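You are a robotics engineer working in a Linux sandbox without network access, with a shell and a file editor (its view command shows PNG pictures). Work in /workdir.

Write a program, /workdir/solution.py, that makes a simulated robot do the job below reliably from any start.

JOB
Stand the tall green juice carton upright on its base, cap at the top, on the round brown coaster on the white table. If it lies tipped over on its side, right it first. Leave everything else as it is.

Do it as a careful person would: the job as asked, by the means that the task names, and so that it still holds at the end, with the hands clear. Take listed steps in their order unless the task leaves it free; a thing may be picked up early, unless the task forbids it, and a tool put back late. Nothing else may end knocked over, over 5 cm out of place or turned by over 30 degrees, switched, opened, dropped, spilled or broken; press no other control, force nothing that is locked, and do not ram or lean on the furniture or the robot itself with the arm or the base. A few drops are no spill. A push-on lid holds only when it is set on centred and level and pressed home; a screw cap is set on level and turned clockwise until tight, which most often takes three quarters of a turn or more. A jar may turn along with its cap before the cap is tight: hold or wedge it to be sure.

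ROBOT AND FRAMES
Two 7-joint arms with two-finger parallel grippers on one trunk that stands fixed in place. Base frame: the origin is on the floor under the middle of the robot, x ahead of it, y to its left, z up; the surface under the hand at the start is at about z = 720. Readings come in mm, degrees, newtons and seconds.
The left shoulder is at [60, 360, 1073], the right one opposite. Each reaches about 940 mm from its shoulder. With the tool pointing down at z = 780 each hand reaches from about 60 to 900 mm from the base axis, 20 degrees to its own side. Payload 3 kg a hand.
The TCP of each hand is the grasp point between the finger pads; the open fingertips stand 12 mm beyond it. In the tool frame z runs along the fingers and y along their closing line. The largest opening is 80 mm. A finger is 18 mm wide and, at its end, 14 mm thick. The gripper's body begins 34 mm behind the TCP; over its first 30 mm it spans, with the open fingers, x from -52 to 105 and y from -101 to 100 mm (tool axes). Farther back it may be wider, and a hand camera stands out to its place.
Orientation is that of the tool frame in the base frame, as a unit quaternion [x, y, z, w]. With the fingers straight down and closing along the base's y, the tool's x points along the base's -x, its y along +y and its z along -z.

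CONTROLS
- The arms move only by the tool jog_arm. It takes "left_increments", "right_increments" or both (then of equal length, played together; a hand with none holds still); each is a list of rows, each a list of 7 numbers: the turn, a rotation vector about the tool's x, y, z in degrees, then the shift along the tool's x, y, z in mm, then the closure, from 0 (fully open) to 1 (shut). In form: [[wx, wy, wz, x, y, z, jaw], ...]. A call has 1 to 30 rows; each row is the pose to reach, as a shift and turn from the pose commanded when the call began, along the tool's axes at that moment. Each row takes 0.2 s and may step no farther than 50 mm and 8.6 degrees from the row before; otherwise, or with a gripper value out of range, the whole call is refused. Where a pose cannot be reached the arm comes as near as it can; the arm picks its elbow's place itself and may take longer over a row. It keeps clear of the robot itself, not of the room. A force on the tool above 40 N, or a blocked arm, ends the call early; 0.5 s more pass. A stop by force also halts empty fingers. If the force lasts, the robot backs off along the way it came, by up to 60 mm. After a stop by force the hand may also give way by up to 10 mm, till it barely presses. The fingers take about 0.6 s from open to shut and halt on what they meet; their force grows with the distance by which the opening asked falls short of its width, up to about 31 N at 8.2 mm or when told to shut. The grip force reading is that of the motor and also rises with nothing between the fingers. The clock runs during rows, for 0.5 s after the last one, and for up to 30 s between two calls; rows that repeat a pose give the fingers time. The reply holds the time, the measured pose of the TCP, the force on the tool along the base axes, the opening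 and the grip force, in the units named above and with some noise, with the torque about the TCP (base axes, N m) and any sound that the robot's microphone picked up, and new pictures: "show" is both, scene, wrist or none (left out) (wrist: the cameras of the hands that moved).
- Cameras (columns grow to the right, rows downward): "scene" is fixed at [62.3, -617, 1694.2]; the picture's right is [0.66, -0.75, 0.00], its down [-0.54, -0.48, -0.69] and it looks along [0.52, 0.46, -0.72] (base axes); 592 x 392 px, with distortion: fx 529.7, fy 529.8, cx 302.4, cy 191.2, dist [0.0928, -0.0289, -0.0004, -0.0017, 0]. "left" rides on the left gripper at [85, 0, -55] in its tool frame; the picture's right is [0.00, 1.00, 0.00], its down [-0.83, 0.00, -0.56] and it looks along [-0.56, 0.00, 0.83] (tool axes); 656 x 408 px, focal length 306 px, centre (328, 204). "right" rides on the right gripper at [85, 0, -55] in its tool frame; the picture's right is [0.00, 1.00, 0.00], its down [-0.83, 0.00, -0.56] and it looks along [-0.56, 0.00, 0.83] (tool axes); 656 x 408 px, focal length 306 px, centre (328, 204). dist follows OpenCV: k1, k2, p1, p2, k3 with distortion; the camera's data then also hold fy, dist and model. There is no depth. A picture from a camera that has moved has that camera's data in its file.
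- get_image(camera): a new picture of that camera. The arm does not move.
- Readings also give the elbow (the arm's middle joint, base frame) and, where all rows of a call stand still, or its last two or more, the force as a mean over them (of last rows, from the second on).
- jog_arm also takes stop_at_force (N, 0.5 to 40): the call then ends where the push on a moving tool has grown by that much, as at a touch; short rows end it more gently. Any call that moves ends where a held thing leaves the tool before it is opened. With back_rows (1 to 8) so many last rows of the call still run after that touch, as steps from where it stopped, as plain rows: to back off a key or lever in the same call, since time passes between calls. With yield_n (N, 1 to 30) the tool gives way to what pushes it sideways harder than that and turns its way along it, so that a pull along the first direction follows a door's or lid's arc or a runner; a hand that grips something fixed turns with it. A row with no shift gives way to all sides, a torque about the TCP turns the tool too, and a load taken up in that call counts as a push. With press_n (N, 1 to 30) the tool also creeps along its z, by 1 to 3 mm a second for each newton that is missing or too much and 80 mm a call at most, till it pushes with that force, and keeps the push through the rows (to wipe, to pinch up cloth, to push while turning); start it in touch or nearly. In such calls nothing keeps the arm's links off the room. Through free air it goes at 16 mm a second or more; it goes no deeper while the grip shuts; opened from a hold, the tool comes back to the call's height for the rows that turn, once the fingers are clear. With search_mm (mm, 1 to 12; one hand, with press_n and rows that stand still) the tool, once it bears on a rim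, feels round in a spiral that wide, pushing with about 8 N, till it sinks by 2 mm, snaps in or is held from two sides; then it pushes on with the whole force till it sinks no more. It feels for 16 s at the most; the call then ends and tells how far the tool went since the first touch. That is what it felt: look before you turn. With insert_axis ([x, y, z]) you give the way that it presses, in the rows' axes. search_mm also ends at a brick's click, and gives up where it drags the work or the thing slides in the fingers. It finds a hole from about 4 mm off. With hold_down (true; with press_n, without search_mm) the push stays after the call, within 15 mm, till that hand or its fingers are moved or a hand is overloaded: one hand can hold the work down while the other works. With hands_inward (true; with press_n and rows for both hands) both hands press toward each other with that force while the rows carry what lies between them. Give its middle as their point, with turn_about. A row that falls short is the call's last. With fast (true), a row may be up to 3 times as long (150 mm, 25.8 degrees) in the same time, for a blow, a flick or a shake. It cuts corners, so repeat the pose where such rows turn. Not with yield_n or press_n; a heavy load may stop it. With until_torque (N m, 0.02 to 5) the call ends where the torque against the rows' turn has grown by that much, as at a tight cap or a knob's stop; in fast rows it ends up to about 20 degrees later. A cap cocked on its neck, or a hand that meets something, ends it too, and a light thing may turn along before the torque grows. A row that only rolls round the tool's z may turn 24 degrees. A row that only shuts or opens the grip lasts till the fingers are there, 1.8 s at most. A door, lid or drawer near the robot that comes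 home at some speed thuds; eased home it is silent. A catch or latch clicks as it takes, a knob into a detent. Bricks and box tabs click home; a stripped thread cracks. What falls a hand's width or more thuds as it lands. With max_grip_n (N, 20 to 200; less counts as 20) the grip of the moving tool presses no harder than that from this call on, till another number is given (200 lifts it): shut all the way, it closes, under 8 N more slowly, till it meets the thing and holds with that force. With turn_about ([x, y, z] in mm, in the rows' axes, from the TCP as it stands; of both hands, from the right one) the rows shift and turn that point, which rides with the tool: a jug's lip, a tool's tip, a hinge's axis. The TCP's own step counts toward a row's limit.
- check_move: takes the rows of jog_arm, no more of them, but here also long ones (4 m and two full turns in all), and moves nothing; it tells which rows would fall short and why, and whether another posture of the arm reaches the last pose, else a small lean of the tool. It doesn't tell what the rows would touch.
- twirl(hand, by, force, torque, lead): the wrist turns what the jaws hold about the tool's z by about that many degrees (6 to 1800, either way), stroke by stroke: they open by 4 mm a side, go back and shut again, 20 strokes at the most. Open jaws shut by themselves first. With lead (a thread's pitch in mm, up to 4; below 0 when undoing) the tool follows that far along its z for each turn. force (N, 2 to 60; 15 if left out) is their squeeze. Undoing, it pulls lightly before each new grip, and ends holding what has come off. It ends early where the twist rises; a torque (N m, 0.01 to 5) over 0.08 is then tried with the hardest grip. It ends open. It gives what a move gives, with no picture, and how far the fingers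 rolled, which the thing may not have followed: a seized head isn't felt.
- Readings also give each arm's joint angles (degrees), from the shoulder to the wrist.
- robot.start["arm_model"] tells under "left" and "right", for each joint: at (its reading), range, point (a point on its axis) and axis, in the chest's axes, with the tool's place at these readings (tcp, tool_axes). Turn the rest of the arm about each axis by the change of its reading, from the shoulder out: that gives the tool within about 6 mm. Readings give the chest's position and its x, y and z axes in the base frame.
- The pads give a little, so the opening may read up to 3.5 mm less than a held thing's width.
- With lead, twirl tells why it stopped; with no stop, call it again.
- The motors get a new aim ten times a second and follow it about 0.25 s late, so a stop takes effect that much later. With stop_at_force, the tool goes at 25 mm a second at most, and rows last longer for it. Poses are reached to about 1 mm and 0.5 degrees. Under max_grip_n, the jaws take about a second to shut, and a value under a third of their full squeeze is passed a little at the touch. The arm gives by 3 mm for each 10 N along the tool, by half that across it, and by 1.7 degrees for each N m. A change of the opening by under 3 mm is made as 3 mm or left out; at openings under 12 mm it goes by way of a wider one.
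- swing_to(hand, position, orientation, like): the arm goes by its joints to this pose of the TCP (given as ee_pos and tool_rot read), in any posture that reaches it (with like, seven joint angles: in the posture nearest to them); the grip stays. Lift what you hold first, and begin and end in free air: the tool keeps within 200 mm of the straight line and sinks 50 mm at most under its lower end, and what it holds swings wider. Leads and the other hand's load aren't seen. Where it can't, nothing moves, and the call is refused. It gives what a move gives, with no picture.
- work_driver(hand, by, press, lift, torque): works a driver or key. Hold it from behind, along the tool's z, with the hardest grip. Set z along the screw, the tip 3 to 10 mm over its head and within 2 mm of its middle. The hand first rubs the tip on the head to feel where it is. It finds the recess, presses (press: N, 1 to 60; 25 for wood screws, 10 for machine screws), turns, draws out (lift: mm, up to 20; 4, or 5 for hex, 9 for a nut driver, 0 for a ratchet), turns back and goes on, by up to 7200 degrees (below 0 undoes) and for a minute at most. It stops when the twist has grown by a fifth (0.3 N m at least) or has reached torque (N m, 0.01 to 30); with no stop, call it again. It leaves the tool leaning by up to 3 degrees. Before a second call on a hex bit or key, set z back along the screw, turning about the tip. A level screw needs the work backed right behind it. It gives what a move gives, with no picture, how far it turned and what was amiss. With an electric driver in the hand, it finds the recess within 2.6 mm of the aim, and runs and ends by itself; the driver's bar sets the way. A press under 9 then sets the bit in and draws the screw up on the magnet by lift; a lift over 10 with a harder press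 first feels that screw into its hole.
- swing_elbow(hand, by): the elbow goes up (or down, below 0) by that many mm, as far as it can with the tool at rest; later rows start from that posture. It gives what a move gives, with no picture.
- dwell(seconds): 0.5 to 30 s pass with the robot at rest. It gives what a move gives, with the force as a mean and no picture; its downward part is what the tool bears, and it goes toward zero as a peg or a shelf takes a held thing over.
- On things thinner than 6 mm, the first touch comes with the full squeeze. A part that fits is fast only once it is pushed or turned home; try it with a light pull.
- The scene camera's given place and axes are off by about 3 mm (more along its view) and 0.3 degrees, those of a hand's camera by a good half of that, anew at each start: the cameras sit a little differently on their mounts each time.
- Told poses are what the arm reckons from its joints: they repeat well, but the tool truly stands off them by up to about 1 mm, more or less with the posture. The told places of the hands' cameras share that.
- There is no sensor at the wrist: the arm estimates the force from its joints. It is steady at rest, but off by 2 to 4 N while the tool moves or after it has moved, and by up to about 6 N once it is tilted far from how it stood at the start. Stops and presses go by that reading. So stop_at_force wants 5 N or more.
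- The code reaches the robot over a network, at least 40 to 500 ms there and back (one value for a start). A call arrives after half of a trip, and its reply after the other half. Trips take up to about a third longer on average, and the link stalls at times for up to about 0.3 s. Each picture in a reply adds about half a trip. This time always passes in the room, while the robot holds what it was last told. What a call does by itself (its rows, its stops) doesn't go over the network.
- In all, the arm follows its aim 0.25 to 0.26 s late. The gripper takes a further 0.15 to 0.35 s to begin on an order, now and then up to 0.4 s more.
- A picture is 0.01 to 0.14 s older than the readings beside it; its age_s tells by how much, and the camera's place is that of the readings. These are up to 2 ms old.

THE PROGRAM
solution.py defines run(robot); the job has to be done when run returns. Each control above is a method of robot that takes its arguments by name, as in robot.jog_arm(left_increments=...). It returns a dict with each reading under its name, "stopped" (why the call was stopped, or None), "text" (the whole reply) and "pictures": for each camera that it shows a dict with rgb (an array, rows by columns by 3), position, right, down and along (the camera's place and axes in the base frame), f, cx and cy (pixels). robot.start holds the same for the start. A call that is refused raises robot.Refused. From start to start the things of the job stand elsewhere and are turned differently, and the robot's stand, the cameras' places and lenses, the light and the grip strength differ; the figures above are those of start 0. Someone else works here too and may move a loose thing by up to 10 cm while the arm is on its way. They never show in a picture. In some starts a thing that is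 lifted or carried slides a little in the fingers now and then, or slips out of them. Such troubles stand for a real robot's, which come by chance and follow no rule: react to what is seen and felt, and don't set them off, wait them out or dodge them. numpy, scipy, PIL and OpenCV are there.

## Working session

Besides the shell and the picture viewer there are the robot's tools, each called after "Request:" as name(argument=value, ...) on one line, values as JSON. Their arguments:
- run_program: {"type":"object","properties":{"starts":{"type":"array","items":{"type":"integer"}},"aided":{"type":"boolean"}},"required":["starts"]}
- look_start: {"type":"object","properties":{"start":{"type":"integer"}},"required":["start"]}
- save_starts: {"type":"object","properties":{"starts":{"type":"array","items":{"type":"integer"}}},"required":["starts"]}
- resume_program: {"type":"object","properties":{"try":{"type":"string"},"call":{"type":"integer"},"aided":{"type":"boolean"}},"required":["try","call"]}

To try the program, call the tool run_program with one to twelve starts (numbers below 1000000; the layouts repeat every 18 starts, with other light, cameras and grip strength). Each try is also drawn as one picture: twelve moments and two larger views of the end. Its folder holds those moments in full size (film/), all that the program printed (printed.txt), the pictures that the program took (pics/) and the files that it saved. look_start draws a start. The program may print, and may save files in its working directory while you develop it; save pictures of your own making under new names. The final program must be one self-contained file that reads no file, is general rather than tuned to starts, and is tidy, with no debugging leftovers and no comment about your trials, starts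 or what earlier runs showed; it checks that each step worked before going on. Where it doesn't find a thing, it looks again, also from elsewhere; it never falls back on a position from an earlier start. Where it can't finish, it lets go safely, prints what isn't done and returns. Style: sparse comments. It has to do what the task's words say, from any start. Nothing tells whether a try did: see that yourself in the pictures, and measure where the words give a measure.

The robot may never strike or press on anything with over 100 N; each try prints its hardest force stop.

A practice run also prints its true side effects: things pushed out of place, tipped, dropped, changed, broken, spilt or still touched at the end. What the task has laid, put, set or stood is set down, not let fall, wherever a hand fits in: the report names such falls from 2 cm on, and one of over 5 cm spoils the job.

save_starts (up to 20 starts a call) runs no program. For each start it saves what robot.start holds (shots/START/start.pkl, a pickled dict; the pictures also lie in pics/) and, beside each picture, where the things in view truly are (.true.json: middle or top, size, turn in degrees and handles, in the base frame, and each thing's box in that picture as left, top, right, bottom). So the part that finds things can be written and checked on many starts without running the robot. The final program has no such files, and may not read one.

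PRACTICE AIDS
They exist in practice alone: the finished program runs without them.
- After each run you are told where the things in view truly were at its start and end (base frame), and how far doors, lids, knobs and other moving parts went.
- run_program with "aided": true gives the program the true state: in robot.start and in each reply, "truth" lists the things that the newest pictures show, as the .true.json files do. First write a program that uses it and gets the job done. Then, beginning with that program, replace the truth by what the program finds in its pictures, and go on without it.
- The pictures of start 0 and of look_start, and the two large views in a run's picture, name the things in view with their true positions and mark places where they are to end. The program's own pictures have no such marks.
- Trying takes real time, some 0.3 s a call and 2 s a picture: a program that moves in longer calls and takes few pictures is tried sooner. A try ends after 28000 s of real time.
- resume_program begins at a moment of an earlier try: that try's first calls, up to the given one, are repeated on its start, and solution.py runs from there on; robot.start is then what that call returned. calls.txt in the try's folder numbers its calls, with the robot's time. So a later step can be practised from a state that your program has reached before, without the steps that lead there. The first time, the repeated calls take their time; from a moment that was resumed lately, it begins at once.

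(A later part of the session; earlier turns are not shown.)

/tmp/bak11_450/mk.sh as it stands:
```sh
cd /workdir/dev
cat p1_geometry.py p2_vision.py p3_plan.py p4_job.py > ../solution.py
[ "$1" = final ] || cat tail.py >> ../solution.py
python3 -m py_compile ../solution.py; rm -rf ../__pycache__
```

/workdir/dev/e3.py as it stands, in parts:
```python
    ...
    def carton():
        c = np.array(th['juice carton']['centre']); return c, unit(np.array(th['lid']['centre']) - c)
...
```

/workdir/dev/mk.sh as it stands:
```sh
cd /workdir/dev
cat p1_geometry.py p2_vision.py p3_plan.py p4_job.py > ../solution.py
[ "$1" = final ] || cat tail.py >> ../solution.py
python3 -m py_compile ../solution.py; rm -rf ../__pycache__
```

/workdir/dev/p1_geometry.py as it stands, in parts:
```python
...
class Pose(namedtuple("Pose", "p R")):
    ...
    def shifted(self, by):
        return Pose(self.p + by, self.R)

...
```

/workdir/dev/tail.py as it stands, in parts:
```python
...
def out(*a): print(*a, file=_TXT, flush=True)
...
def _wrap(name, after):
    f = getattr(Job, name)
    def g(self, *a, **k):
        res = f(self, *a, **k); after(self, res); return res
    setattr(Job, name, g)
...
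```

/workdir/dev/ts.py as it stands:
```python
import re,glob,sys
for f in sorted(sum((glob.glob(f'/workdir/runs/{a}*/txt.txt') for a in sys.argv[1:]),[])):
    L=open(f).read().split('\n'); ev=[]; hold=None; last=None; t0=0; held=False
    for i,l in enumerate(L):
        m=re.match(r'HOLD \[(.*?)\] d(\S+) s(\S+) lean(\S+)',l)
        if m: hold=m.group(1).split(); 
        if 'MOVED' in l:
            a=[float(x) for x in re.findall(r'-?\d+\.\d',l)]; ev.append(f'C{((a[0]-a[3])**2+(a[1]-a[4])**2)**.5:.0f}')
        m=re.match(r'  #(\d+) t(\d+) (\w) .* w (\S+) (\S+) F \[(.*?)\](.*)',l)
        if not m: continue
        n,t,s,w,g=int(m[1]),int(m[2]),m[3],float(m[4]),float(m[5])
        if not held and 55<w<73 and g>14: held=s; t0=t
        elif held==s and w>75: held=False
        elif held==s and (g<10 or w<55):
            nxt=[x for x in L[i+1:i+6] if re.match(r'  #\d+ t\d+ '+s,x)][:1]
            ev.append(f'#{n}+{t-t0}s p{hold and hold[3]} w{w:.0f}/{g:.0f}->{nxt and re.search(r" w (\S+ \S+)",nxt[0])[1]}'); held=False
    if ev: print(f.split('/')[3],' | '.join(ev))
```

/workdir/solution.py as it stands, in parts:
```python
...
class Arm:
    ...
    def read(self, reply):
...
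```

Request:
run_program(starts=[13,14,8,2,4,5,7,10,11,15,17,0], aided=true)

```text
start 13: the program ran to its end; ended at 156 s after 62 calls; force stops 0; side effects: none; picture: runs/018_start13/film.png
truly, at the start (base frame, mm): juice carton middle [810.0, -75.0, 754.0], turned 98.0 degrees; coaster middle [622.0, -19.0, 723.0], turned 79.0 degrees; tumbler middle [810.0, 115.0, 766.0], turned -90.0 degrees; lid middle [810.0, -190.0, 754.0], turned 98.0 degrees; near loop of the green cup middle [942.0, 180.0, 793.0], turned to 0.0 degrees (shut 0.0, open 160.0)
truly, at the end (base frame, mm): juice carton middle [622.0, -18.0, 842.0], turned -28.0 degrees; coaster middle [622.0, -19.0, 723.0], turned 79.0 degrees; lid middle [622.0, -18.0, 957.0], turned -28.0 degrees; tumbler middle [810.0, 115.0, 766.0], turned -90.0 degrees; near loop of the green cup middle [942.0, 180.0, 793.0], turned to 0.0 degrees (shut 0.0, open 160.0); green straw cup middle [984.0, 149.0, 772.0], turned -90.0 degrees
truly, parts that move: near loop of the green cup turns from 0 (shut) to 160 (open) degrees: 0 at the start, 0 to 0 on the way, 0 at the end; far loop of the green cup turns from 0 (shut) to 160 (open) degrees: 0 at the start, 0 to 0 on the way, 0 at the end
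Setback: stopped in row 5 (right hand): the held thing left the tool; the commanded pose is now the measured one
The carton stands on the coaster.

start 14: the program ran to its end; ended at 86 s after 38 calls; force stops 0; side effects: none; picture: runs/018_start14/film.png
truly, at the start (base frame, mm): juice carton middle [760.0, -125.0, 754.0], turned 98.0 degrees; coaster middle [671.0, -180.0, 723.0], turned 93.0 degrees; tumbler middle [760.0, 65.0, 766.0], turned -90.0 degrees; near loop of the green cup middle [892.0, 131.0, 793.0], turned to 0.0 degrees (shut 0.0, open 160.0); lid middle [760.0, -239.0, 754.0], turned 98.0 degrees; short bendy straw middle [770.0, -334.0, 723.0], turned 6.0 degrees; short bendy straw middle [770.0, -312.0, 723.0], turned 3.0 degrees; short bendy straw middle [770.0, -290.0, 723.0], turned 0.0 degrees
truly, at the end (base frame, mm): juice carton middle [673.0, -178.0, 842.0], turned -15.0 degrees; coaster middle [671.0, -180.0, 723.0], turned 93.0 degrees; lid middle [673.0, -178.0, 957.0], turned -15.0 degrees; short bendy straw middle [770.0, -290.0, 723.0], turned 0.0 degrees; tumbler middle [760.0, 65.0, 766.0], turned -90.0 degrees; short bendy straw middle [770.0, -312.0, 723.0], turned 3.0 degrees; short bendy straw middle [770.0, -334.0, 723.0], turned 6.0 degrees; near loop of the green cup middle [892.0, 131.0, 793.0], turned to 0.0 degrees (shut 0.0, open 160.0); far loop of the green cup middle [960.0, 65.0, 793.0], turned to 0.0 degrees (shut 0.0, open 160.0); green straw cup middle [934.0, 99.0, 772.0], turned -90.0 degrees
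truly, parts that move: near loop of the green cup turns from 0 (shut) to 160 (open) degrees: 0 at the start, 0 to 0 on the way, 0 at the end; far loop of the green cup turns from 0 (shut) to 160 (open) degrees: 0 at the start, 0 to 0 on the way, 0 at the end
The carton stands on the coaster.

start 8: the program ran to its end; ended at 96 s after 43 calls; force stops 0; side effects: none; picture: runs/018_start8/film.png
truly, at the start (base frame, mm): juice carton middle [760.0, -75.0, 754.0], turned 98.0 degrees; coaster middle [552.0, -67.0, 723.0], turned 83.0 degrees; tumbler middle [760.0, 115.0, 766.0], turned -90.0 degrees; near loop of the green cup middle [892.0, 181.0, 793.0], turned to 0.0 degrees (shut 0.0, open 160.0); short bendy straw middle [770.0, -284.0, 723.0], turned 6.0 degrees; lid middle [760.0, -189.0, 754.0], turned 98.0 degrees; short bendy straw middle [770.0, -262.0, 723.0], turned 3.0 degrees; short bendy straw middle [770.0, -240.0, 723.0], turned 0.0 degrees; green straw cup middle [934.0, 149.0, 772.0], turned -90.0 degrees; far loop of the green cup middle [960.0, 115.0, 793.0], turned to 0.0 degrees (shut 0.0, open 160.0); straw bag middle [904.0, 332.0, 731.0]
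truly, at the end (base frame, mm): juice carton middle [551.0, -69.0, 842.0], turned -1.0 degrees; coaster middle [552.0, -67.0, 723.0], turned 83.0 degrees; lid middle [551.0, -69.0, 957.0], turned -1.0 degrees; tumbler middle [760.0, 115.0, 766.0], turned -90.0 degrees; near loop of the green cup middle [892.0, 181.0, 793.0], turned to 0.0 degrees (shut 0.0, open 160.0)
truly, parts that move: near loop of the green cup turns from 0 (shut) to 160 (open) degrees: 0 at the start, 0 to 0 on the way, 0 at the end; far loop of the green cup turns from 0 (shut) to 160 (open) degrees: 0 at the start, 0 to 0 on the way, 0 at the end
The carton stands on the coaster.

start 2: the program ran to its end; ended at 148 s after 66 calls; force stops 0; side effects: none; picture: runs/018_start2/film.png
truly, at the start (base frame, mm): juice carton middle [710.0, -125.0, 754.0], turned 98.0 degrees; coaster middle [571.0, -44.0, 723.0], turned 150.0 degrees; tumbler middle [710.0, 65.0, 766.0], turned -90.0 degrees; near loop of the green cup middle [842.0, 131.0, 793.0], turned to 0.0 degrees (shut 0.0, open 160.0); lid middle [710.0, -240.0, 754.0], turned 98.0 degrees; green straw cup middle [884.0, 99.0, 772.0], turned -90.0 degrees; far loop of the green cup middle [910.0, 65.0, 793.0], turned to 0.0 degrees (shut 0.0, open 160.0); short bendy straw middle [720.0, -290.0, 723.0], turned 0.0 degrees; short bendy straw middle [720.0, -312.0, 723.0], turned 3.0 degrees; short bendy straw middle [720.0, -334.0, 723.0], turned 6.0 degrees; straw bag middle [854.0, 282.0, 731.0]
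truly, at the end (base frame, mm): juice carton middle [569.0, -43.0, 842.0], turned -44.0 degrees; coaster middle [571.0, -44.0, 723.0], turned 150.0 degrees; lid middle [569.0, -43.0, 957.0], turned -44.0 degrees; tumbler middle [710.0, 65.0, 766.0], turned -90.0 degrees; far loop of the green cup middle [910.0, 65.0, 793.0], turned to 0.0 degrees (shut 0.0, open 160.0); green straw cup middle [884.0, 99.0, 772.0], turned -90.0 degrees; straw bag middle [854.0, 282.0, 731.0]
truly, parts that move: near loop of the green cup turns from 0 (shut) to 160 (open) degrees: 0 at the start, 0 to 0 on the way, 0 at the end; far loop of the green cup turns from 0 (shut) to 160 (open) degrees: 0 at the start, 0 to 0 on the way, 0 at the end
Setback: the carton is not in the fingers
The carton stands on the coaster.

start 4: the program ran to its end; ended at 114 s after 44 calls; force stops 0; side effects: none; picture: runs/018_start4/film.png
truly, at the start (base frame, mm): juice carton middle [760.0, -75.0, 754.0], turned 98.0 degrees; coaster middle [532.0, -52.0, 723.0], turned -101.0 degrees; tumbler middle [760.0, 115.0, 766.0], turned -90.0 degrees; lid middle [760.0, -189.0, 754.0], turned 98.0 degrees; short bendy straw middle [770.0, -284.0, 723.0], turned 6.0 degrees; short bendy straw middle [770.0, -262.0, 723.0], turned 3.0 degrees; short bendy straw middle [770.0, -240.0, 723.0], turned 0.0 degrees; near loop of the green cup middle [892.0, 181.0, 793.0], turned to 0.0 degrees (shut 0.0, open 160.0)
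truly, at the end (base frame, mm): juice carton middle [531.0, -50.0, 842.0], turned -14.0 degrees; coaster middle [532.0, -52.0, 723.0], turned -101.0 degrees; lid middle [531.0, -50.0, 957.0], turned -14.0 degrees; tumbler middle [760.0, 115.0, 766.0], turned -90.0 degrees
truly, parts that move: near loop of the green cup turns from 0 (shut) to 160 (open) degrees: 0 at the start, 0 to 0 on the way, 0 at the end; far loop of the green cup turns from 0 (shut) to 160 (open) degrees: 0 at the start, 0 to 0 on the way, 0 at the end
The carton stands on the coaster.

start 5: the program ran to its end; ended at 99 s after 39 calls; force stops 0; side effects: none; picture: runs/018_start5/film.png
truly, at the start (base frame, mm): juice carton middle [760.0, -75.0, 754.0], turned 98.0 degrees; coaster middle [639.0, -4.0, 723.0], turned -5.0 degrees; lid middle [760.0, -190.0, 754.0], turned 98.0 degrees; short bendy straw middle [770.0, -284.0, 723.0], turned 6.0 degrees; short bendy straw middle [770.0, -262.0, 723.0], turned 3.0 degrees; short bendy straw middle [770.0, -240.0, 723.0], turned 0.0 degrees; tumbler middle [760.0, 115.0, 766.0], turned -90.0 degrees; near loop of the green cup middle [892.0, 181.0, 793.0], turned to 0.0 degrees (shut 0.0, open 160.0); straw bag middle [904.0, 332.0, 731.0]; green straw cup middle [934.0, 149.0, 772.0], turned -90.0 degrees
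truly, at the end (base frame, mm): juice carton middle [641.0, -2.0, 842.0], turned -15.0 degrees; coaster middle [639.0, -4.0, 723.0], turned -5.0 degrees; lid middle [641.0, -2.0, 957.0], turned -15.0 degrees; tumbler middle [760.0, 115.0, 766.0], turned -90.0 degrees; near loop of the green cup middle [892.0, 181.0, 793.0], turned to 0.0 degrees (shut 0.0, open 160.0); green straw cup middle [934.0, 149.0, 772.0], turned -90.0 degrees; straw bag middle [904.0, 332.0, 731.0]; short bendy straw middle [770.0, -240.0, 723.0], turned 0.0 degrees
truly, parts that move: near loop of the green cup turns from 0 (shut) to 160 (open) degrees: 0 at the start, 0 to 0 on the way, 0 at the end; far loop of the green cup turns from 0 (shut) to 160 (open) degrees: 0 at the start, 0 to 0 on the way, 0 at the end
The carton stands on the coaster.

start 7: the program ran to its end; ended at 109 s after 45 calls; force stops 0; side effects: none; picture: runs/018_start7/film.png
truly, at the start (base frame, mm): juice carton middle [710.0, -125.0, 754.0], turned 98.0 degrees; coaster middle [486.0, -120.0, 723.0], turned -65.0 degrees; tumbler middle [710.0, 65.0, 766.0], turned -90.0 degrees; lid middle [710.0, -240.0, 754.0], turned 98.0 degrees; short bendy straw middle [720.0, -334.0, 723.0], turned 6.0 degrees; short bendy straw middle [720.0, -312.0, 723.0], turned 3.0 degrees; short bendy straw middle [720.0, -290.0, 723.0], turned 0.0 degrees; near loop of the green cup middle [842.0, 131.0, 793.0], turned to 0.0 degrees (shut 0.0, open 160.0)
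truly, at the end (base frame, mm): juice carton middle [484.0, -120.0, 842.0], turned -1.0 degrees; coaster middle [486.0, -120.0, 723.0], turned -65.0 degrees; lid middle [484.0, -120.0, 957.0], turned -1.0 degrees; tumbler middle [710.0, 65.0, 766.0], turned -90.0 degrees
truly, parts that move: near loop of the green cup turns from 0 (shut) to 160 (open) degrees: 0 at the start, 0 to 0 on the way, 0 at the end; far loop of the green cup turns from 0 (shut) to 160 (open) degrees: 0 at the start, 0 to 0 on the way, 0 at the end
The carton stands on the coaster.

start 10: the program ran to its end; ended at 92 s after 40 calls; force stops 0; side effects: none; picture: runs/018_start10/film.png
truly, at the start (base frame, mm): juice carton middle [710.0, -75.0, 754.0], turned 98.0 degrees; coaster middle [541.0, -7.0, 723.0], turned 156.0 degrees; lid middle [710.0, -190.0, 754.0], turned 98.0 degrees; short bendy straw middle [720.0, -240.0, 723.0], turned 0.0 degrees; short bendy straw middle [720.0, -262.0, 723.0], turned 3.0 degrees; short bendy straw middle [720.0, -284.0, 723.0], turned 6.0 degrees; near loop of the green cup middle [842.0, 181.0, 793.0], turned to 0.0 degrees (shut 0.0, open 160.0); tumbler middle [710.0, 115.0, 766.0], turned -90.0 degrees; green straw cup middle [884.0, 149.0, 772.0], turned -90.0 degrees; far loop of the green cup middle [910.0, 115.0, 793.0], turned to 0.0 degrees (shut 0.0, open 160.0); straw bag middle [854.0, 332.0, 731.0]
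truly, at the end (base frame, mm): juice carton middle [541.0, -4.0, 842.0], turned 0.0 degrees; coaster middle [541.0, -7.0, 723.0], turned 156.0 degrees; lid middle [541.0, -4.0, 957.0], turned 0.0 degrees; tumbler middle [710.0, 115.0, 766.0], turned -90.0 degrees; near loop of the green cup middle [842.0, 181.0, 793.0], turned to 0.0 degrees (shut 0.0, open 160.0); short bendy straw middle [720.0, -240.0, 723.0], turned 0.0 degrees
truly, parts that move: near loop of the green cup turns from 0 (shut) to 160 (open) degrees: 0 at the start, 0 to 0 on the way, 0 at the end; far loop of the green cup turns from 0 (shut) to 160 (open) degrees: 0 at the start, 0 to 0 on the way, 0 at the end
The carton stands on the coaster.

start 11: the program ran to its end; ended at 115 s after 52 calls; force stops 0; side effects: none; picture: runs/018_start11/film.png
truly, at the start (base frame, mm): juice carton middle [810.0, -125.0, 754.0], turned 98.0 degrees; coaster middle [578.0, -153.0, 723.0], turned 24.0 degrees; tumbler middle [810.0, 65.0, 766.0], turned -90.0 degrees; lid middle [810.0, -239.0, 754.0], turned 98.0 degrees
truly, at the end (base frame, mm): juice carton middle [575.0, -153.0, 842.0], turned -22.0 degrees; coaster middle [578.0, -153.0, 723.0], turned 23.0 degrees; lid middle [575.0, -153.0, 957.0], turned -22.0 degrees; tumbler middle [810.0, 65.0, 766.0], turned -90.0 degrees; near loop of the green cup middle [942.0, 131.0, 793.0], turned to 0.0 degrees (shut 0.0, open 160.0)
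truly, parts that move: near loop of the green cup turns from 0 (shut) to 160 (open) degrees: 0 at the start, 0 to 0 on the way, 0 at the end; far loop of the green cup turns from 0 (shut) to 160 (open) degrees: 0 at the start, 0 to 0 on the way, 0 at the end
The carton stands on the coaster.

start 15: the program ran to its end; ended at 96 s after 42 calls; force stops 0; side effects: none; picture: runs/018_start15/film.png
truly, at the start (base frame, mm): juice carton middle [710.0, -125.0, 754.0], turned 98.0 degrees; coaster middle [552.0, -118.0, 723.0], turned -75.0 degrees; tumbler middle [710.0, 65.0, 766.0], turned -90.0 degrees; near loop of the green cup middle [842.0, 131.0, 793.0], turned to 0.0 degrees (shut 0.0, open 160.0); lid middle [710.0, -240.0, 754.0], turned 98.0 degrees; short bendy straw middle [720.0, -334.0, 723.0], turned 6.0 degrees; short bendy straw middle [720.0, -312.0, 723.0], turned 3.0 degrees; short bendy straw middle [720.0, -290.0, 723.0], turned 0.0 degrees; green straw cup middle [884.0, 99.0, 772.0], turned -90.0 degrees; far loop of the green cup middle [910.0, 65.0, 793.0], turned to 0.0 degrees (shut 0.0, open 160.0); straw bag middle [854.0, 282.0, 731.0]
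truly, at the end (base frame, mm): juice carton middle [551.0, -116.0, 842.0], turned 0.0 degrees; coaster middle [552.0, -118.0, 723.0], turned -75.0 degrees; lid middle [551.0, -116.0, 957.0], turned 0.0 degrees; tumbler middle [710.0, 65.0, 766.0], turned -90.0 degrees; near loop of the green cup middle [842.0, 131.0, 793.0], turned to 0.0 degrees (shut 0.0, open 160.0); short bendy straw middle [720.0, -290.0, 723.0], turned 0.0 degrees; short bendy straw middle [720.0, -312.0, 723.0], turned 3.0 degrees; short bendy straw middle [720.0, -334.0, 723.0], turned 6.0 degrees
truly, parts that move: near loop of the green cup turns from 0 (shut) to 160 (open) degrees: 0 at the start, 0 to 0 on the way, 0 at the end; far loop of the green cup turns from 0 (shut) to 160 (open) degrees: 0 at the start, 0 to 0 on the way, 0 at the end
The carton stands on the coaster.

start 17: the program ran to its end; ended at 93 s after 43 calls; force stops 0; side effects: none; picture: runs/018_start17/film.png
truly, at the start (base frame, mm): juice carton middle [760.0, -125.0, 754.0], turned 98.0 degrees; coaster middle [607.0, -36.0, 723.0], turned 111.0 degrees; tumbler middle [760.0, 65.0, 766.0], turned -90.0 degrees; near loop of the green cup middle [892.0, 131.0, 793.0], turned to 0.0 degrees (shut 0.0, open 160.0); lid middle [760.0, -239.0, 754.0], turned 98.0 degrees; short bendy straw middle [770.0, -290.0, 723.0], turned 0.0 degrees; short bendy straw middle [770.0, -312.0, 723.0], turned 3.0 degrees; short bendy straw middle [770.0, -334.0, 723.0], turned 6.0 degrees; green straw cup middle [934.0, 99.0, 772.0], turned -90.0 degrees; straw bag middle [904.0, 282.0, 731.0]; far loop of the green cup middle [960.0, 65.0, 793.0], turned to 0.0 degrees (shut 0.0, open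 160.0)
truly, at the end (base frame, mm): juice carton middle [606.0, -36.0, 842.0], turned -30.0 degrees; coaster middle [607.0, -36.0, 723.0], turned 111.0 degrees; lid middle [606.0, -36.0, 957.0], turned -30.0 degrees; tumbler middle [760.0, 65.0, 766.0], turned -90.0 degrees; near loop of the green cup middle [892.0, 131.0, 793.0], turned to 0.0 degrees (shut 0.0, open 160.0); green straw cup middle [934.0, 99.0, 772.0], turned -90.0 degrees; straw bag middle [904.0, 282.0, 731.0]
truly, parts that move: near loop of the green cup turns from 0 (shut) to 160 (open) degrees: 0 at the start, 0 to 0 on the way, 0 at the end; far loop of the green cup turns from 0 (shut) to 160 (open) degrees: 0 at the start, 0 to 0 on the way, 0 at the end
The carton stands on the coaster.

start 0: the program ran to its end; ended at 110 s after 49 calls; force stops 0; side effects: none; picture: runs/018_start0/film.png
truly, at the start (base frame, mm): juice carton middle [810.0, -75.0, 754.0], turned 98.0 degrees; coaster middle [602.0, 15.0, 723.0], turned 157.0 degrees; lid middle [810.0, -190.0, 754.0], turned 98.0 degrees; tumbler middle [810.0, 115.0, 766.0], turned -90.0 degrees; short bendy straw middle [820.0, -284.0, 723.0], turned 6.0 degrees; short bendy straw middle [820.0, -262.0, 723.0], turned 3.0 degrees; short bendy straw middle [820.0, -240.0, 723.0], turned 0.0 degrees
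truly, at the end (base frame, mm): juice carton middle [603.0, 16.0, 842.0], turned -31.0 degrees; coaster middle [602.0, 15.0, 723.0], turned 157.0 degrees; lid middle [603.0, 16.0, 957.0], turned -31.0 degrees; tumbler middle [810.0, 115.0, 766.0], turned -90.0 degrees; near loop of the green cup middle [942.0, 180.0, 793.0], turned to 0.0 degrees (shut 0.0, open 160.0); green straw cup middle [984.0, 149.0, 772.0], turned -90.0 degrees; far loop of the green cup middle [1010.0, 115.0, 793.0], turned to 0.0 degrees (shut 0.0, open 160.0)
truly, parts that move: near loop of the green cup turns from 0 (shut) to 160 (open) degrees: 0 at the start, 0 to 0 on the way, 0 at the end; far loop of the green cup turns from 0 (shut) to 160 (open) degrees: 0 at the start, 0 to 0 on the way, 0 at the end
The carton stands on the coaster.
```

```bash
cd /workdir; python3 dev/ts.py 018; for s in 13 2; do echo == $s; grep -n -B3 -A7 "left the tool\|w [0-9.]* 0\.[0-9] F.*changed by" runs/018_start$s/txt.txt | sed 's/q \[[^]]*\]//' | cut -c1-190 | head -24; done
```

```text
018_start13 #14+4s p0. w40/5->80.0 0.0
018_start2 #19+11s p0. w67/0->80.0 0.0
== 13
12-  #11 t38 r jog_a11 [811. -80. 763.]  w 80.0 0.0 F [0.8, -0.4, 2.5] 
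13-  #12 t40 r jog_a4 [810. -80. 763.]  w 66.3 18.0 F [-1.7, -2.7, 2.9] 
14-HOLD [810. -68. -90.   0.  30.] d11.6 s10.7 lean18.6 (35, 1) True [622. -16.] ERR [ 0.3  0.6 -2.4] 1.1 true [810.  -69.5 754. ] [   0. -100.    0.]
15:  #14 t44 r jog_a5 [812. -79. 801.]  w 40.2 5.3 F [-1.4, -1.2, 11.4] stopped in row 5 (right hand): the held thing left the tool; the commanded pose is now the
16-  #15 t46 r jog_a8 [ 811. -113.  884.]  w 80.0 0.0 F [1.1, -1.1, 0.2] 
17-  #16 t48 r jog_a3 [ 810. -125.  987.]  w 80.0 0.0 F [1.1, -0.3, -0.2] 
18-  #17 t49 r jog_a4 [ 810. -126.  987.]  w 80.0 0.1 F [1.1, -0.8, 0.1] 
19-  #18 t54 r jog_a23 [ 502. -239. 1088.]  w 80.0 0.1 F [1.0, -0.6, -0.6] 
20-SURVEY [816.9 -68.9 751.8] [   3. -100.   -2.] (94, 5) ERR [ 2.   0.6 -2.2] 1.4 true [814.9 -69.5 754. ] [   3. -100.    0.] pushed [0. 0.] coaster [622. -18.] [622.0, -19.0, 723.0]
21-  #20 t60 l jog_a10 [ 660.  176. 1108.]  w 80.0 0.1 F [0.6, 0.7, 0.2] 
22-  #21 t63 r jog_a10 [ 661. -264. 1108.]  w 80.0 0.1 F [1.5, -1.8, 0.6] 
== 2
```

View /workdir/runs/018_start13/film.png

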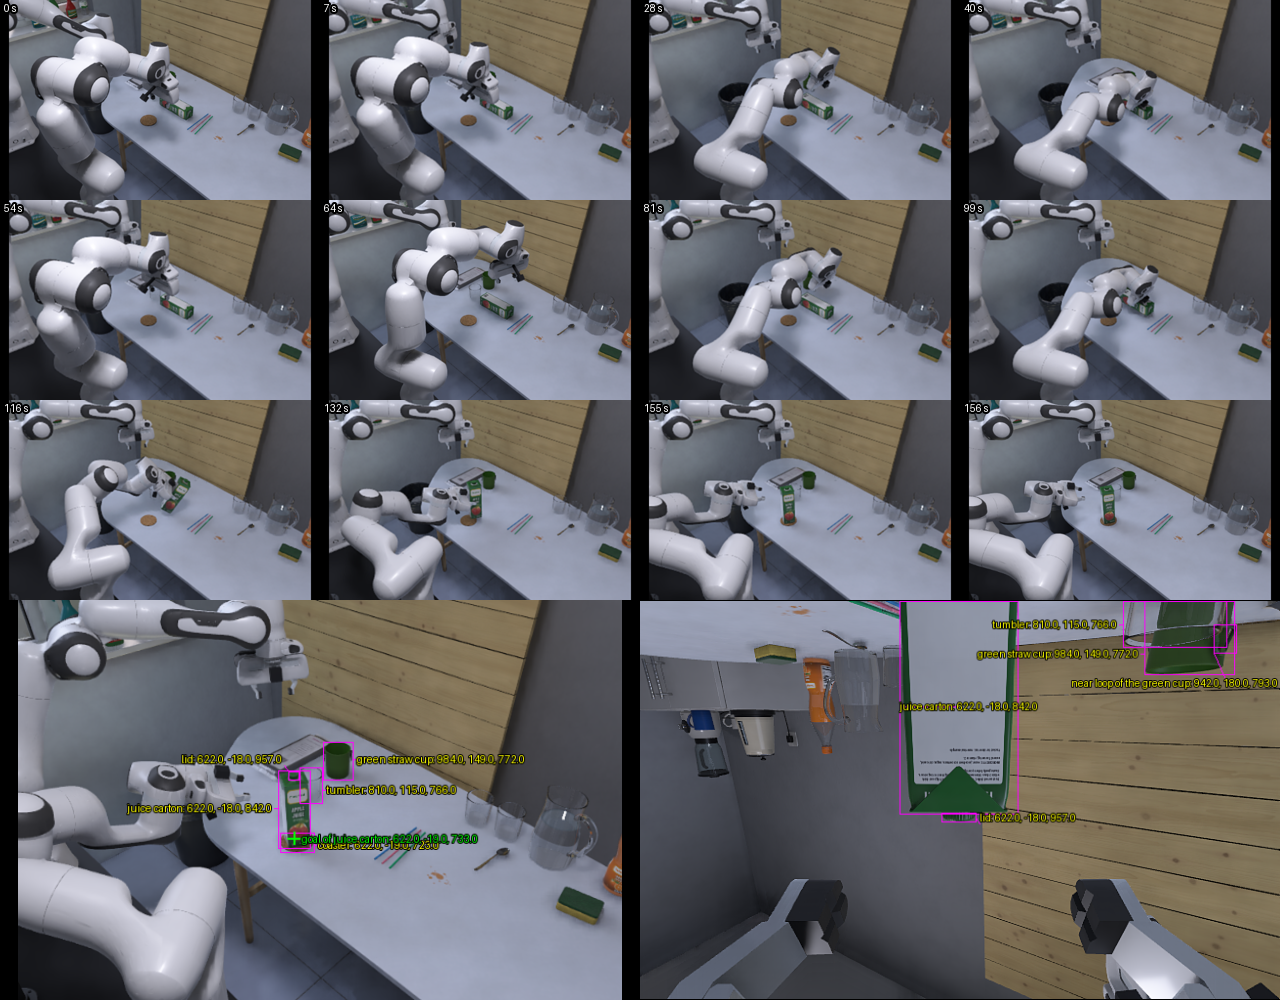

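```bash
cd /workdir; for r in 008_start3 009_start30; do echo == $r; grep -m1 -B7 -A3 MOVED runs/$r/txt.txt | sed 's/q \[[^]]*\]//' | cut -c1-150; done; sh dev/mk.sh final; wc -l solution.py; python3 -m pyflakes solution.py 2>&1 | head; awk 'length>120{print FILENAME":"FNR": "length}' solution.py; python3 - <<'E'
import ast,re,collections
s=open('/workdir/solution.py').read(); t=ast.parse(s)
names=collections.Counter(re.findall(r'[A-Za-z_]\w*',s))
defs=[n.name for n in ast.walk(t) if isinstance(n,(ast.FunctionDef,ast.ClassDef))]
defs+=[n.id for n in ast.walk(t) if isinstance(n,ast.Name) and isinstance(n.ctx,ast.Store)]
defs+=[n.attr for n in ast.walk(t) if isinstance(n,ast.Attribute) and isinstance(n.ctx,ast.Store)]
defs+=[a.arg for n in ast.walk(t) if isinstance(n,ast.arguments) for a in n.args]
print('used once:',sorted({d for d in defs if names[d]<2}))
for f in ast.walk(t):
    if isinstance(f,ast.FunctionDef):
        st={n.id for n in ast.walk(f) if isinstance(n,ast.Name) and isinstance(n.ctx,ast.Store)}|{a.arg for a in f.args.args}
        ld={n.id for n in ast.walk(f) if isinstance(n,ast.Name) and isinstance(n.ctx,ast.Load)}
        if st-ld-{'_','self'}: print(f.name,st-ld-{'_','self'})
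E
```

```text
== 008_start3
  #53 t116 r jog_a9 [ 730. -153.  792.]  w 65.9 F [-1.5, -1.2, -6.8] 
HOLD [ 727. -142.  -76.    0.   30.] d13.9 s12.0 lean0.1 (32, 3) True [ 642. -190.] ERR [-0.   0.2 -0.1] 0.2 true [ 726.7 -141.7  779. ] [ 24. -97.   
  #55 t119 r jog_a4 [ 729. -153.  793.]  w 65.9 F [-1.4, -0.4, -6.6] 
  #56 t126 r jog_a30 [ 730. -153.  768.]  w 65.9 F [-3.3, 0.1, -7.1] stopped in row 30 (right hand): the force on the tool changed by as much as was a
  #57 t127 r jog_a1 [ 730. -153.  768.]  w 65.9 F [-3.2, 0.0, -5.6] 
  #58 t128 r jog_a1 [ 730. -153.  768.]  w 65.9 F [-3.7, -0.1, -3.3] 
  #59 t128 r jog_a1 [ 730. -153.  768.]  w 65.9 F [-4.1, -0.1, -0.2] 
  !! MOVED coaster [643.0, -192.0, 723.0] [564.0, -136.0, 723.0]
  #60 t131 r jog_a4 [ 729. -153.  767.]  w 79.7 F [-0.8, -0.8, 1.7] 
  #61 t134 r jog_a8 [ 730. -154.  860.]  w 79.7 F [-1.2, 0.4, 1.4] 
  #62 t135 r jog_a3 [ 730. -153.  962.]  w 79.7 F [-0.7, -1.3, 1.9] 
== 009_start30
TRACK [ 762.6 -121.7  752.6] roll [-2.6 -0.5] (82, 1) off 1.7 ERR [ 2.6 -2.2 -1.4] 0.5 true [ 760.  -119.5  754. ] [   0. -100.    0.]
  #6 t23 r jog_a7 [ 759. -133.  817.]  w 79.9 F [2.2, -1.8, -0.5] 
TRACK [ 761.8 -116.2  753.5] roll [-2.4 -0.4] (50, 0) off 1.7 ERR [ 1.8  3.3 -0.5] 0.4 true [ 760.  -119.5  754. ] [   0. -100.    0.]
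  #8 t27 r jog_a11 [ 762. -127.  764.]  w 79.9 F [0.1, -1.2, 2.0] 
TRACK [ 761.5 -116.5  752.1] roll [-2.5 -0.4] (36, 0) off 1.7 ERR [ 1.5  3.  -1.9] 0.1 true [ 760.  -119.5  754. ] [   0. -100.   -1.]
  #10 t29 r jog_a4 [ 762. -127.  764.]  w 66.2 F [1.9, -0.1, 3.1] 
HOLD [ 762. -117.  -91.    0.   30.] d14.3 s9.5 lean19.8 (34, 0) True [ 666. -112.] ERR [ 0.2  2.1 -4.3] 1.1 true [ 762.1 -119.5  754. ] [  -2. -100. 
  !! MOVED coaster [664.0, -114.0, 723.0] [597.0, -69.0, 723.0]
  #12 t33 r jog_a5 [ 764. -127.  802.]  w 0.0 F [0.7, -1.2, -0.1] stopped in row 5 (right hand): the held thing left the tool; the commanded pose is n
  #13 t35 r jog_a4 [ 763. -127.  802.]  w 0.0 F [-0.6, -1.8, 2.2] 
  #14 t37 r jog_a8 [ 759. -160.  889.]  w 0.0 F [0.7, -1.8, -0.6] 
1160 solution.py
python3.13: No module named pyflakes
solution.py:84: 122
solution.py:477: 125
solution.py:527: 124
solution.py:613: 123
solution.py:636: 124
solution.py:739: 122
used once: ['CAP_HEIGHT', '__matmul__', 'run']
```

```bash
cd /workdir/dev; cat >> tail.py <<'E'

_FAKE = True
if _FAKE:
    _variants = {(571, -44): ('early', 70, 20), (532, -52): ('early', -15, 45), (639, -4): ('late', 0, 55), (486, -120): ('late', 45, 0), (541, -7): ('late', 0, -60), (552, -118): ('mid', 10, 50), (607, -36): ('late', 90, 10)}
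    _calls = Counter()
    def _fake(j, when):
        _calls[when] += 1
        key = min(_variants, key=lambda k: np.hypot(*(j.coaster[:2] - k)))
        kind, dx, dy = _variants[key]
        if (kind, when, _calls[when]) in (('early', 'map', 1), ('mid', 'confirm', 1), ('late', 'confirm', 2)):
            j.carton = j.carton.shifted(np.array([dx, dy, 0.0])); out('FAKE', kind, dx, dy); print('fake', kind, dx, dy)
    _wrap('map_clutter', lambda j, r: _fake(j, 'map'))
    _wrap('confirm', lambda j, r: _fake(j, 'confirm'))
E
sh mk.sh
```

```text
(no output)
```

Request:
run_program(starts=[2,4,5,7,10,15,17], aided=true)

```text
start 2: the program ran to its end; ended at 125 s after 56 calls; force stops 0; side effects: none; picture: runs/019_start2/film.png
truly, at the start (base frame, mm): juice carton middle [710.0, -125.0, 754.0], turned 98.0 degrees; coaster middle [571.0, -44.0, 723.0], turned 150.0 degrees; tumbler middle [710.0, 65.0, 766.0], turned -90.0 degrees; near loop of the green cup middle [842.0, 131.0, 793.0], turned to 0.0 degrees (shut 0.0, open 160.0); lid middle [710.0, -240.0, 754.0], turned 98.0 degrees; green straw cup middle [884.0, 99.0, 772.0], turned -90.0 degrees; far loop of the green cup middle [910.0, 65.0, 793.0], turned to 0.0 degrees (shut 0.0, open 160.0); short bendy straw middle [720.0, -290.0, 723.0], turned 0.0 degrees; short bendy straw middle [720.0, -312.0, 723.0], turned 3.0 degrees; short bendy straw middle [720.0, -334.0, 723.0], turned 6.0 degrees; straw bag middle [854.0, 282.0, 731.0]
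truly, at the end (base frame, mm): juice carton middle [570.0, -44.0, 842.0], turned -30.0 degrees; coaster middle [571.0, -44.0, 723.0], turned 150.0 degrees; lid middle [570.0, -44.0, 957.0], turned -30.0 degrees; tumbler middle [710.0, 65.0, 766.0], turned -90.0 degrees; near loop of the green cup middle [842.0, 131.0, 793.0], turned to 0.0 degrees (shut 0.0, open 160.0); far loop of the green cup middle [910.0, 65.0, 793.0], turned to 0.0 degrees (shut 0.0, open 160.0); green straw cup middle [884.0, 99.0, 772.0], turned -90.0 degrees; straw bag middle [854.0, 282.0, 731.0]
truly, parts that move: near loop of the green cup turns from 0 (shut) to 160 (open) degrees: 0 at the start, 0 to 0 on the way, 0 at the end; far loop of the green cup turns from 0 (shut) to 160 (open) degrees: 0 at the start, 0 to 0 on the way, 0 at the end
fake early 70 20
Setback: the carton is not where it was
The carton stands on the coaster.

start 4: the program ran to its end; ended at 156 s after 58 calls; force stops 0; side effects: none; picture: runs/019_start4/film.png
truly, at the start (base frame, mm): juice carton middle [760.0, -75.0, 754.0], turned 98.0 degrees; coaster middle [532.0, -52.0, 723.0], turned -101.0 degrees; tumbler middle [760.0, 115.0, 766.0], turned -90.0 degrees; lid middle [760.0, -189.0, 754.0], turned 98.0 degrees; short bendy straw middle [770.0, -284.0, 723.0], turned 6.0 degrees; short bendy straw middle [770.0, -262.0, 723.0], turned 3.0 degrees; short bendy straw middle [770.0, -240.0, 723.0], turned 0.0 degrees; near loop of the green cup middle [892.0, 181.0, 793.0], turned to 0.0 degrees (shut 0.0, open 160.0)
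truly, at the end (base frame, mm): juice carton middle [532.0, -51.0, 842.0], turned -30.0 degrees; coaster middle [532.0, -52.0, 723.0], turned -101.0 degrees; lid middle [532.0, -51.0, 957.0], turned -30.0 degrees; tumbler middle [760.0, 115.0, 766.0], turned -90.0 degrees; near loop of the green cup middle [892.0, 181.0, 793.0], turned to 0.0 degrees (shut 0.0, open 160.0); green straw cup middle [934.0, 149.0, 772.0], turned -90.0 degrees; far loop of the green cup middle [960.0, 115.0, 793.0], turned to 0.0 degrees (shut 0.0, open 160.0)
truly, parts that move: near loop of the green cup turns from 0 (shut) to 160 (open) degrees: 0 at the start, 0 to 0 on the way, 0 at the end; far loop of the green cup turns from 0 (shut) to 160 (open) degrees: 0 at the start, 0 to 0 on the way, 0 at the end
fake early -15 45
Setback: the carton is not where it was
The carton stands on the coaster.

start 5: the program ran to its end; ended at 157 s after 60 calls; force stops 0; side effects: none; picture: runs/019_start5/film.png
truly, at the start (base frame, mm): juice carton middle [760.0, -75.0, 754.0], turned 98.0 degrees; coaster middle [639.0, -4.0, 723.0], turned -5.0 degrees; lid middle [760.0, -190.0, 754.0], turned 98.0 degrees; short bendy straw middle [770.0, -284.0, 723.0], turned 6.0 degrees; short bendy straw middle [770.0, -262.0, 723.0], turned 3.0 degrees; short bendy straw middle [770.0, -240.0, 723.0], turned 0.0 degrees; tumbler middle [760.0, 115.0, 766.0], turned -90.0 degrees; near loop of the green cup middle [892.0, 181.0, 793.0], turned to 0.0 degrees (shut 0.0, open 160.0); straw bag middle [904.0, 332.0, 731.0]; green straw cup middle [934.0, 149.0, 772.0], turned -90.0 degrees
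truly, at the end (base frame, mm): juice carton middle [641.0, -2.0, 842.0], turned -17.0 degrees; coaster middle [639.0, -4.0, 723.0], turned -5.0 degrees; lid middle [641.0, -2.0, 957.0], turned -17.0 degrees; tumbler middle [760.0, 115.0, 766.0], turned -90.0 degrees; near loop of the green cup middle [892.0, 181.0, 793.0], turned to 0.0 degrees (shut 0.0, open 160.0); green straw cup middle [934.0, 149.0, 772.0], turned -90.0 degrees; short bendy straw middle [770.0, -240.0, 723.0], turned 0.0 degrees; straw bag middle [904.0, 332.0, 731.0]; short bendy straw middle [770.0, -262.0, 723.0], turned 3.0 degrees
truly, parts that move: near loop of the green cup turns from 0 (shut) to 160 (open) degrees: 0 at the start, 0 to 0 on the way, 0 at the end; far loop of the green cup turns from 0 (shut) to 160 (open) degrees: 0 at the start, 0 to 0 on the way, 0 at the end
fake late 0 55
Setback: the carton is not in the fingers
The carton stands on the coaster.

start 7: the program ran to its end; ended at 224 s after 88 calls; force stops 0; side effects: none; picture: runs/019_start7/film.png
truly, at the start (base frame, mm): juice carton middle [710.0, -125.0, 754.0], turned 98.0 degrees; coaster middle [486.0, -120.0, 723.0], turned -65.0 degrees; tumbler middle [710.0, 65.0, 766.0], turned -90.0 degrees; lid middle [710.0, -240.0, 754.0], turned 98.0 degrees; short bendy straw middle [720.0, -334.0, 723.0], turned 6.0 degrees; short bendy straw middle [720.0, -312.0, 723.0], turned 3.0 degrees; short bendy straw middle [720.0, -290.0, 723.0], turned 0.0 degrees; near loop of the green cup middle [842.0, 131.0, 793.0], turned to 0.0 degrees (shut 0.0, open 160.0)
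truly, at the end (base frame, mm): juice carton middle [487.0, -120.0, 842.0], turned -21.0 degrees; coaster middle [486.0, -120.0, 723.0], turned -65.0 degrees; lid middle [487.0, -120.0, 957.0], turned -21.0 degrees; tumbler middle [710.0, 65.0, 766.0], turned -90.0 degrees; near loop of the green cup middle [842.0, 131.0, 793.0], turned to 0.0 degrees (shut 0.0, open 160.0); green straw cup middle [884.0, 99.0, 772.0], turned -90.0 degrees; far loop of the green cup middle [910.0, 65.0, 793.0], turned to 0.0 degrees (shut 0.0, open 160.0)
truly, parts that move: near loop of the green cup turns from 0 (shut) to 160 (open) degrees: 0 at the start, 0 to 0 on the way, 0 at the end; far loop of the green cup turns from 0 (shut) to 160 (open) degrees: 0 at the start, 0 to 0 on the way, 0 at the end
fake late 45 0
Setback: the fingers do not get round the carton
Setback: the carton has slid in the fingers
The carton stands on the coaster.

start 10: the program ran to its end; ended at 171 s after 75 calls; force stops 0; side effects: none; picture: runs/019_start10/film.png
truly, at the start (base frame, mm): juice carton middle [710.0, -75.0, 754.0], turned 98.0 degrees; coaster middle [541.0, -7.0, 723.0], turned 156.0 degrees; lid middle [710.0, -190.0, 754.0], turned 98.0 degrees; short bendy straw middle [720.0, -240.0, 723.0], turned 0.0 degrees; short bendy straw middle [720.0, -262.0, 723.0], turned 3.0 degrees; short bendy straw middle [720.0, -284.0, 723.0], turned 6.0 degrees; near loop of the green cup middle [842.0, 181.0, 793.0], turned to 0.0 degrees (shut 0.0, open 160.0); tumbler middle [710.0, 115.0, 766.0], turned -90.0 degrees; green straw cup middle [884.0, 149.0, 772.0], turned -90.0 degrees; far loop of the green cup middle [910.0, 115.0, 793.0],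 turned to 0.0 degrees (shut 0.0, open 160.0); straw bag middle [854.0, 332.0, 731.0]
truly, at the end (base frame, mm): juice carton middle [534.0, -7.0, 842.0], turned -29.0 degrees; coaster middle [534.0, -10.0, 723.0], turned 151.0 degrees; lid middle [534.0, -7.0, 957.0], turned -29.0 degrees; tumbler middle [710.0, 121.0, 766.0], turned -91.0 degrees; near loop of the green cup middle [842.0, 181.0, 793.0], turned to 0.0 degrees (shut 0.0, open 160.0); far loop of the green cup middle [910.0, 115.0, 793.0], turned to 0.0 degrees (shut 0.0, open 160.0); green straw cup middle [884.0, 149.0, 772.0], turned -90.0 degrees
truly, parts that move: near loop of the green cup turns from 0 (shut) to 160 (open) degrees: 0 at the start, 0 to 0 on the way, 0 at the end; far loop of the green cup turns from 0 (shut) to 160 (open) degrees: 0 at the start, 0 to 0 on the way, 0 at the end
fake late 0 -60
Setback: the carton has slid in the fingers
The carton stands on the coaster.

start 15: the program ran to its end; ended at 226 s after 104 calls; force stops 0; side effects: none; picture: runs/019_start15/film.png
truly, at the start (base frame, mm): juice carton middle [710.0, -125.0, 754.0], turned 98.0 degrees; coaster middle [552.0, -118.0, 723.0], turned -75.0 degrees; tumbler middle [710.0, 65.0, 766.0], turned -90.0 degrees; near loop of the green cup middle [842.0, 131.0, 793.0], turned to 0.0 degrees (shut 0.0, open 160.0); lid middle [710.0, -240.0, 754.0], turned 98.0 degrees; short bendy straw middle [720.0, -334.0, 723.0], turned 6.0 degrees; short bendy straw middle [720.0, -312.0, 723.0], turned 3.0 degrees; short bendy straw middle [720.0, -290.0, 723.0], turned 0.0 degrees; green straw cup middle [884.0, 99.0, 772.0], turned -90.0 degrees; far loop of the green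 cup middle [910.0, 65.0, 793.0], turned to 0.0 degrees (shut 0.0, open 160.0); straw bag middle [854.0, 282.0, 731.0]
truly, at the end (base frame, mm): juice carton middle [551.0, -119.0, 842.0], turned 14.0 degrees; coaster middle [552.0, -118.0, 723.0], turned -75.0 degrees; lid middle [551.0, -119.0, 957.0], turned 14.0 degrees; short bendy straw middle [720.0, -298.0, 723.0], turned -1.0 degrees; short bendy straw middle [720.0, -312.0, 723.0], turned 3.0 degrees; short bendy straw middle [720.0, -334.0, 723.0], turned 6.0 degrees; tumbler middle [710.0, 65.0, 766.0], turned -90.0 degrees
truly, parts that move: near loop of the green cup turns from 0 (shut) to 160 (open) degrees: 0 at the start, 0 to 0 on the way, 0 at the end; far loop of the green cup turns from 0 (shut) to 160 (open) degrees: 0 at the start, 0 to 0 on the way, 0 at the end
fake mid 10 50
Setback: no way to the coaster is in reach
Setback: no way to the coaster is in reach
Setback: no way to the coaster is in reach
Setback: no way to the coaster is in reach
The carton stands on the coaster.

start 17: the program ran to its end; ended at 151 s after 69 calls; force stops 0; side effects: none; picture: runs/019_start17/film.png
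truly, at the start (base frame, mm): juice carton middle [760.0, -125.0, 754.0], turned 98.0 degrees; coaster middle [607.0, -36.0, 723.0], turned 111.0 degrees; tumbler middle [760.0, 65.0, 766.0], turned -90.0 degrees; near loop of the green cup middle [892.0, 131.0, 793.0], turned to 0.0 degrees (shut 0.0, open 160.0); lid middle [760.0, -239.0, 754.0], turned 98.0 degrees; short bendy straw middle [770.0, -290.0, 723.0], turned 0.0 degrees; short bendy straw middle [770.0, -312.0, 723.0], turned 3.0 degrees; short bendy straw middle [770.0, -334.0, 723.0], turned 6.0 degrees; green straw cup middle [934.0, 99.0, 772.0], turned -90.0 degrees; straw bag middle [904.0, 282.0, 731.0]; far loop of the green cup middle [960.0, 65.0, 793.0], turned to 0.0 degrees (shut 0.0, open 160.0)
truly, at the end (base frame, mm): juice carton middle [607.0, -35.0, 842.0], turned 0.0 degrees; coaster middle [607.0, -36.0, 723.0], turned 111.0 degrees; lid middle [607.0, -35.0, 957.0], turned 0.0 degrees; tumbler middle [760.0, 65.0, 766.0], turned -90.0 degrees; near loop of the green cup middle [892.0, 131.0, 793.0], turned to 0.0 degrees (shut 0.0, open 160.0); short bendy straw middle [770.0, -290.0, 723.0], turned 0.0 degrees
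truly, parts that move: near loop of the green cup turns from 0 (shut) to 160 (open) degrees: 0 at the start, 0 to 0 on the way, 0 at the end; far loop of the green cup turns from 0 (shut) to 160 (open) degrees: 0 at the start, 0 to 0 on the way, 0 at the end
fake late 90 10
Setback: the fingers do not get round the carton
Setback: no way to the coaster is in reach
The carton stands on the coaster.
```

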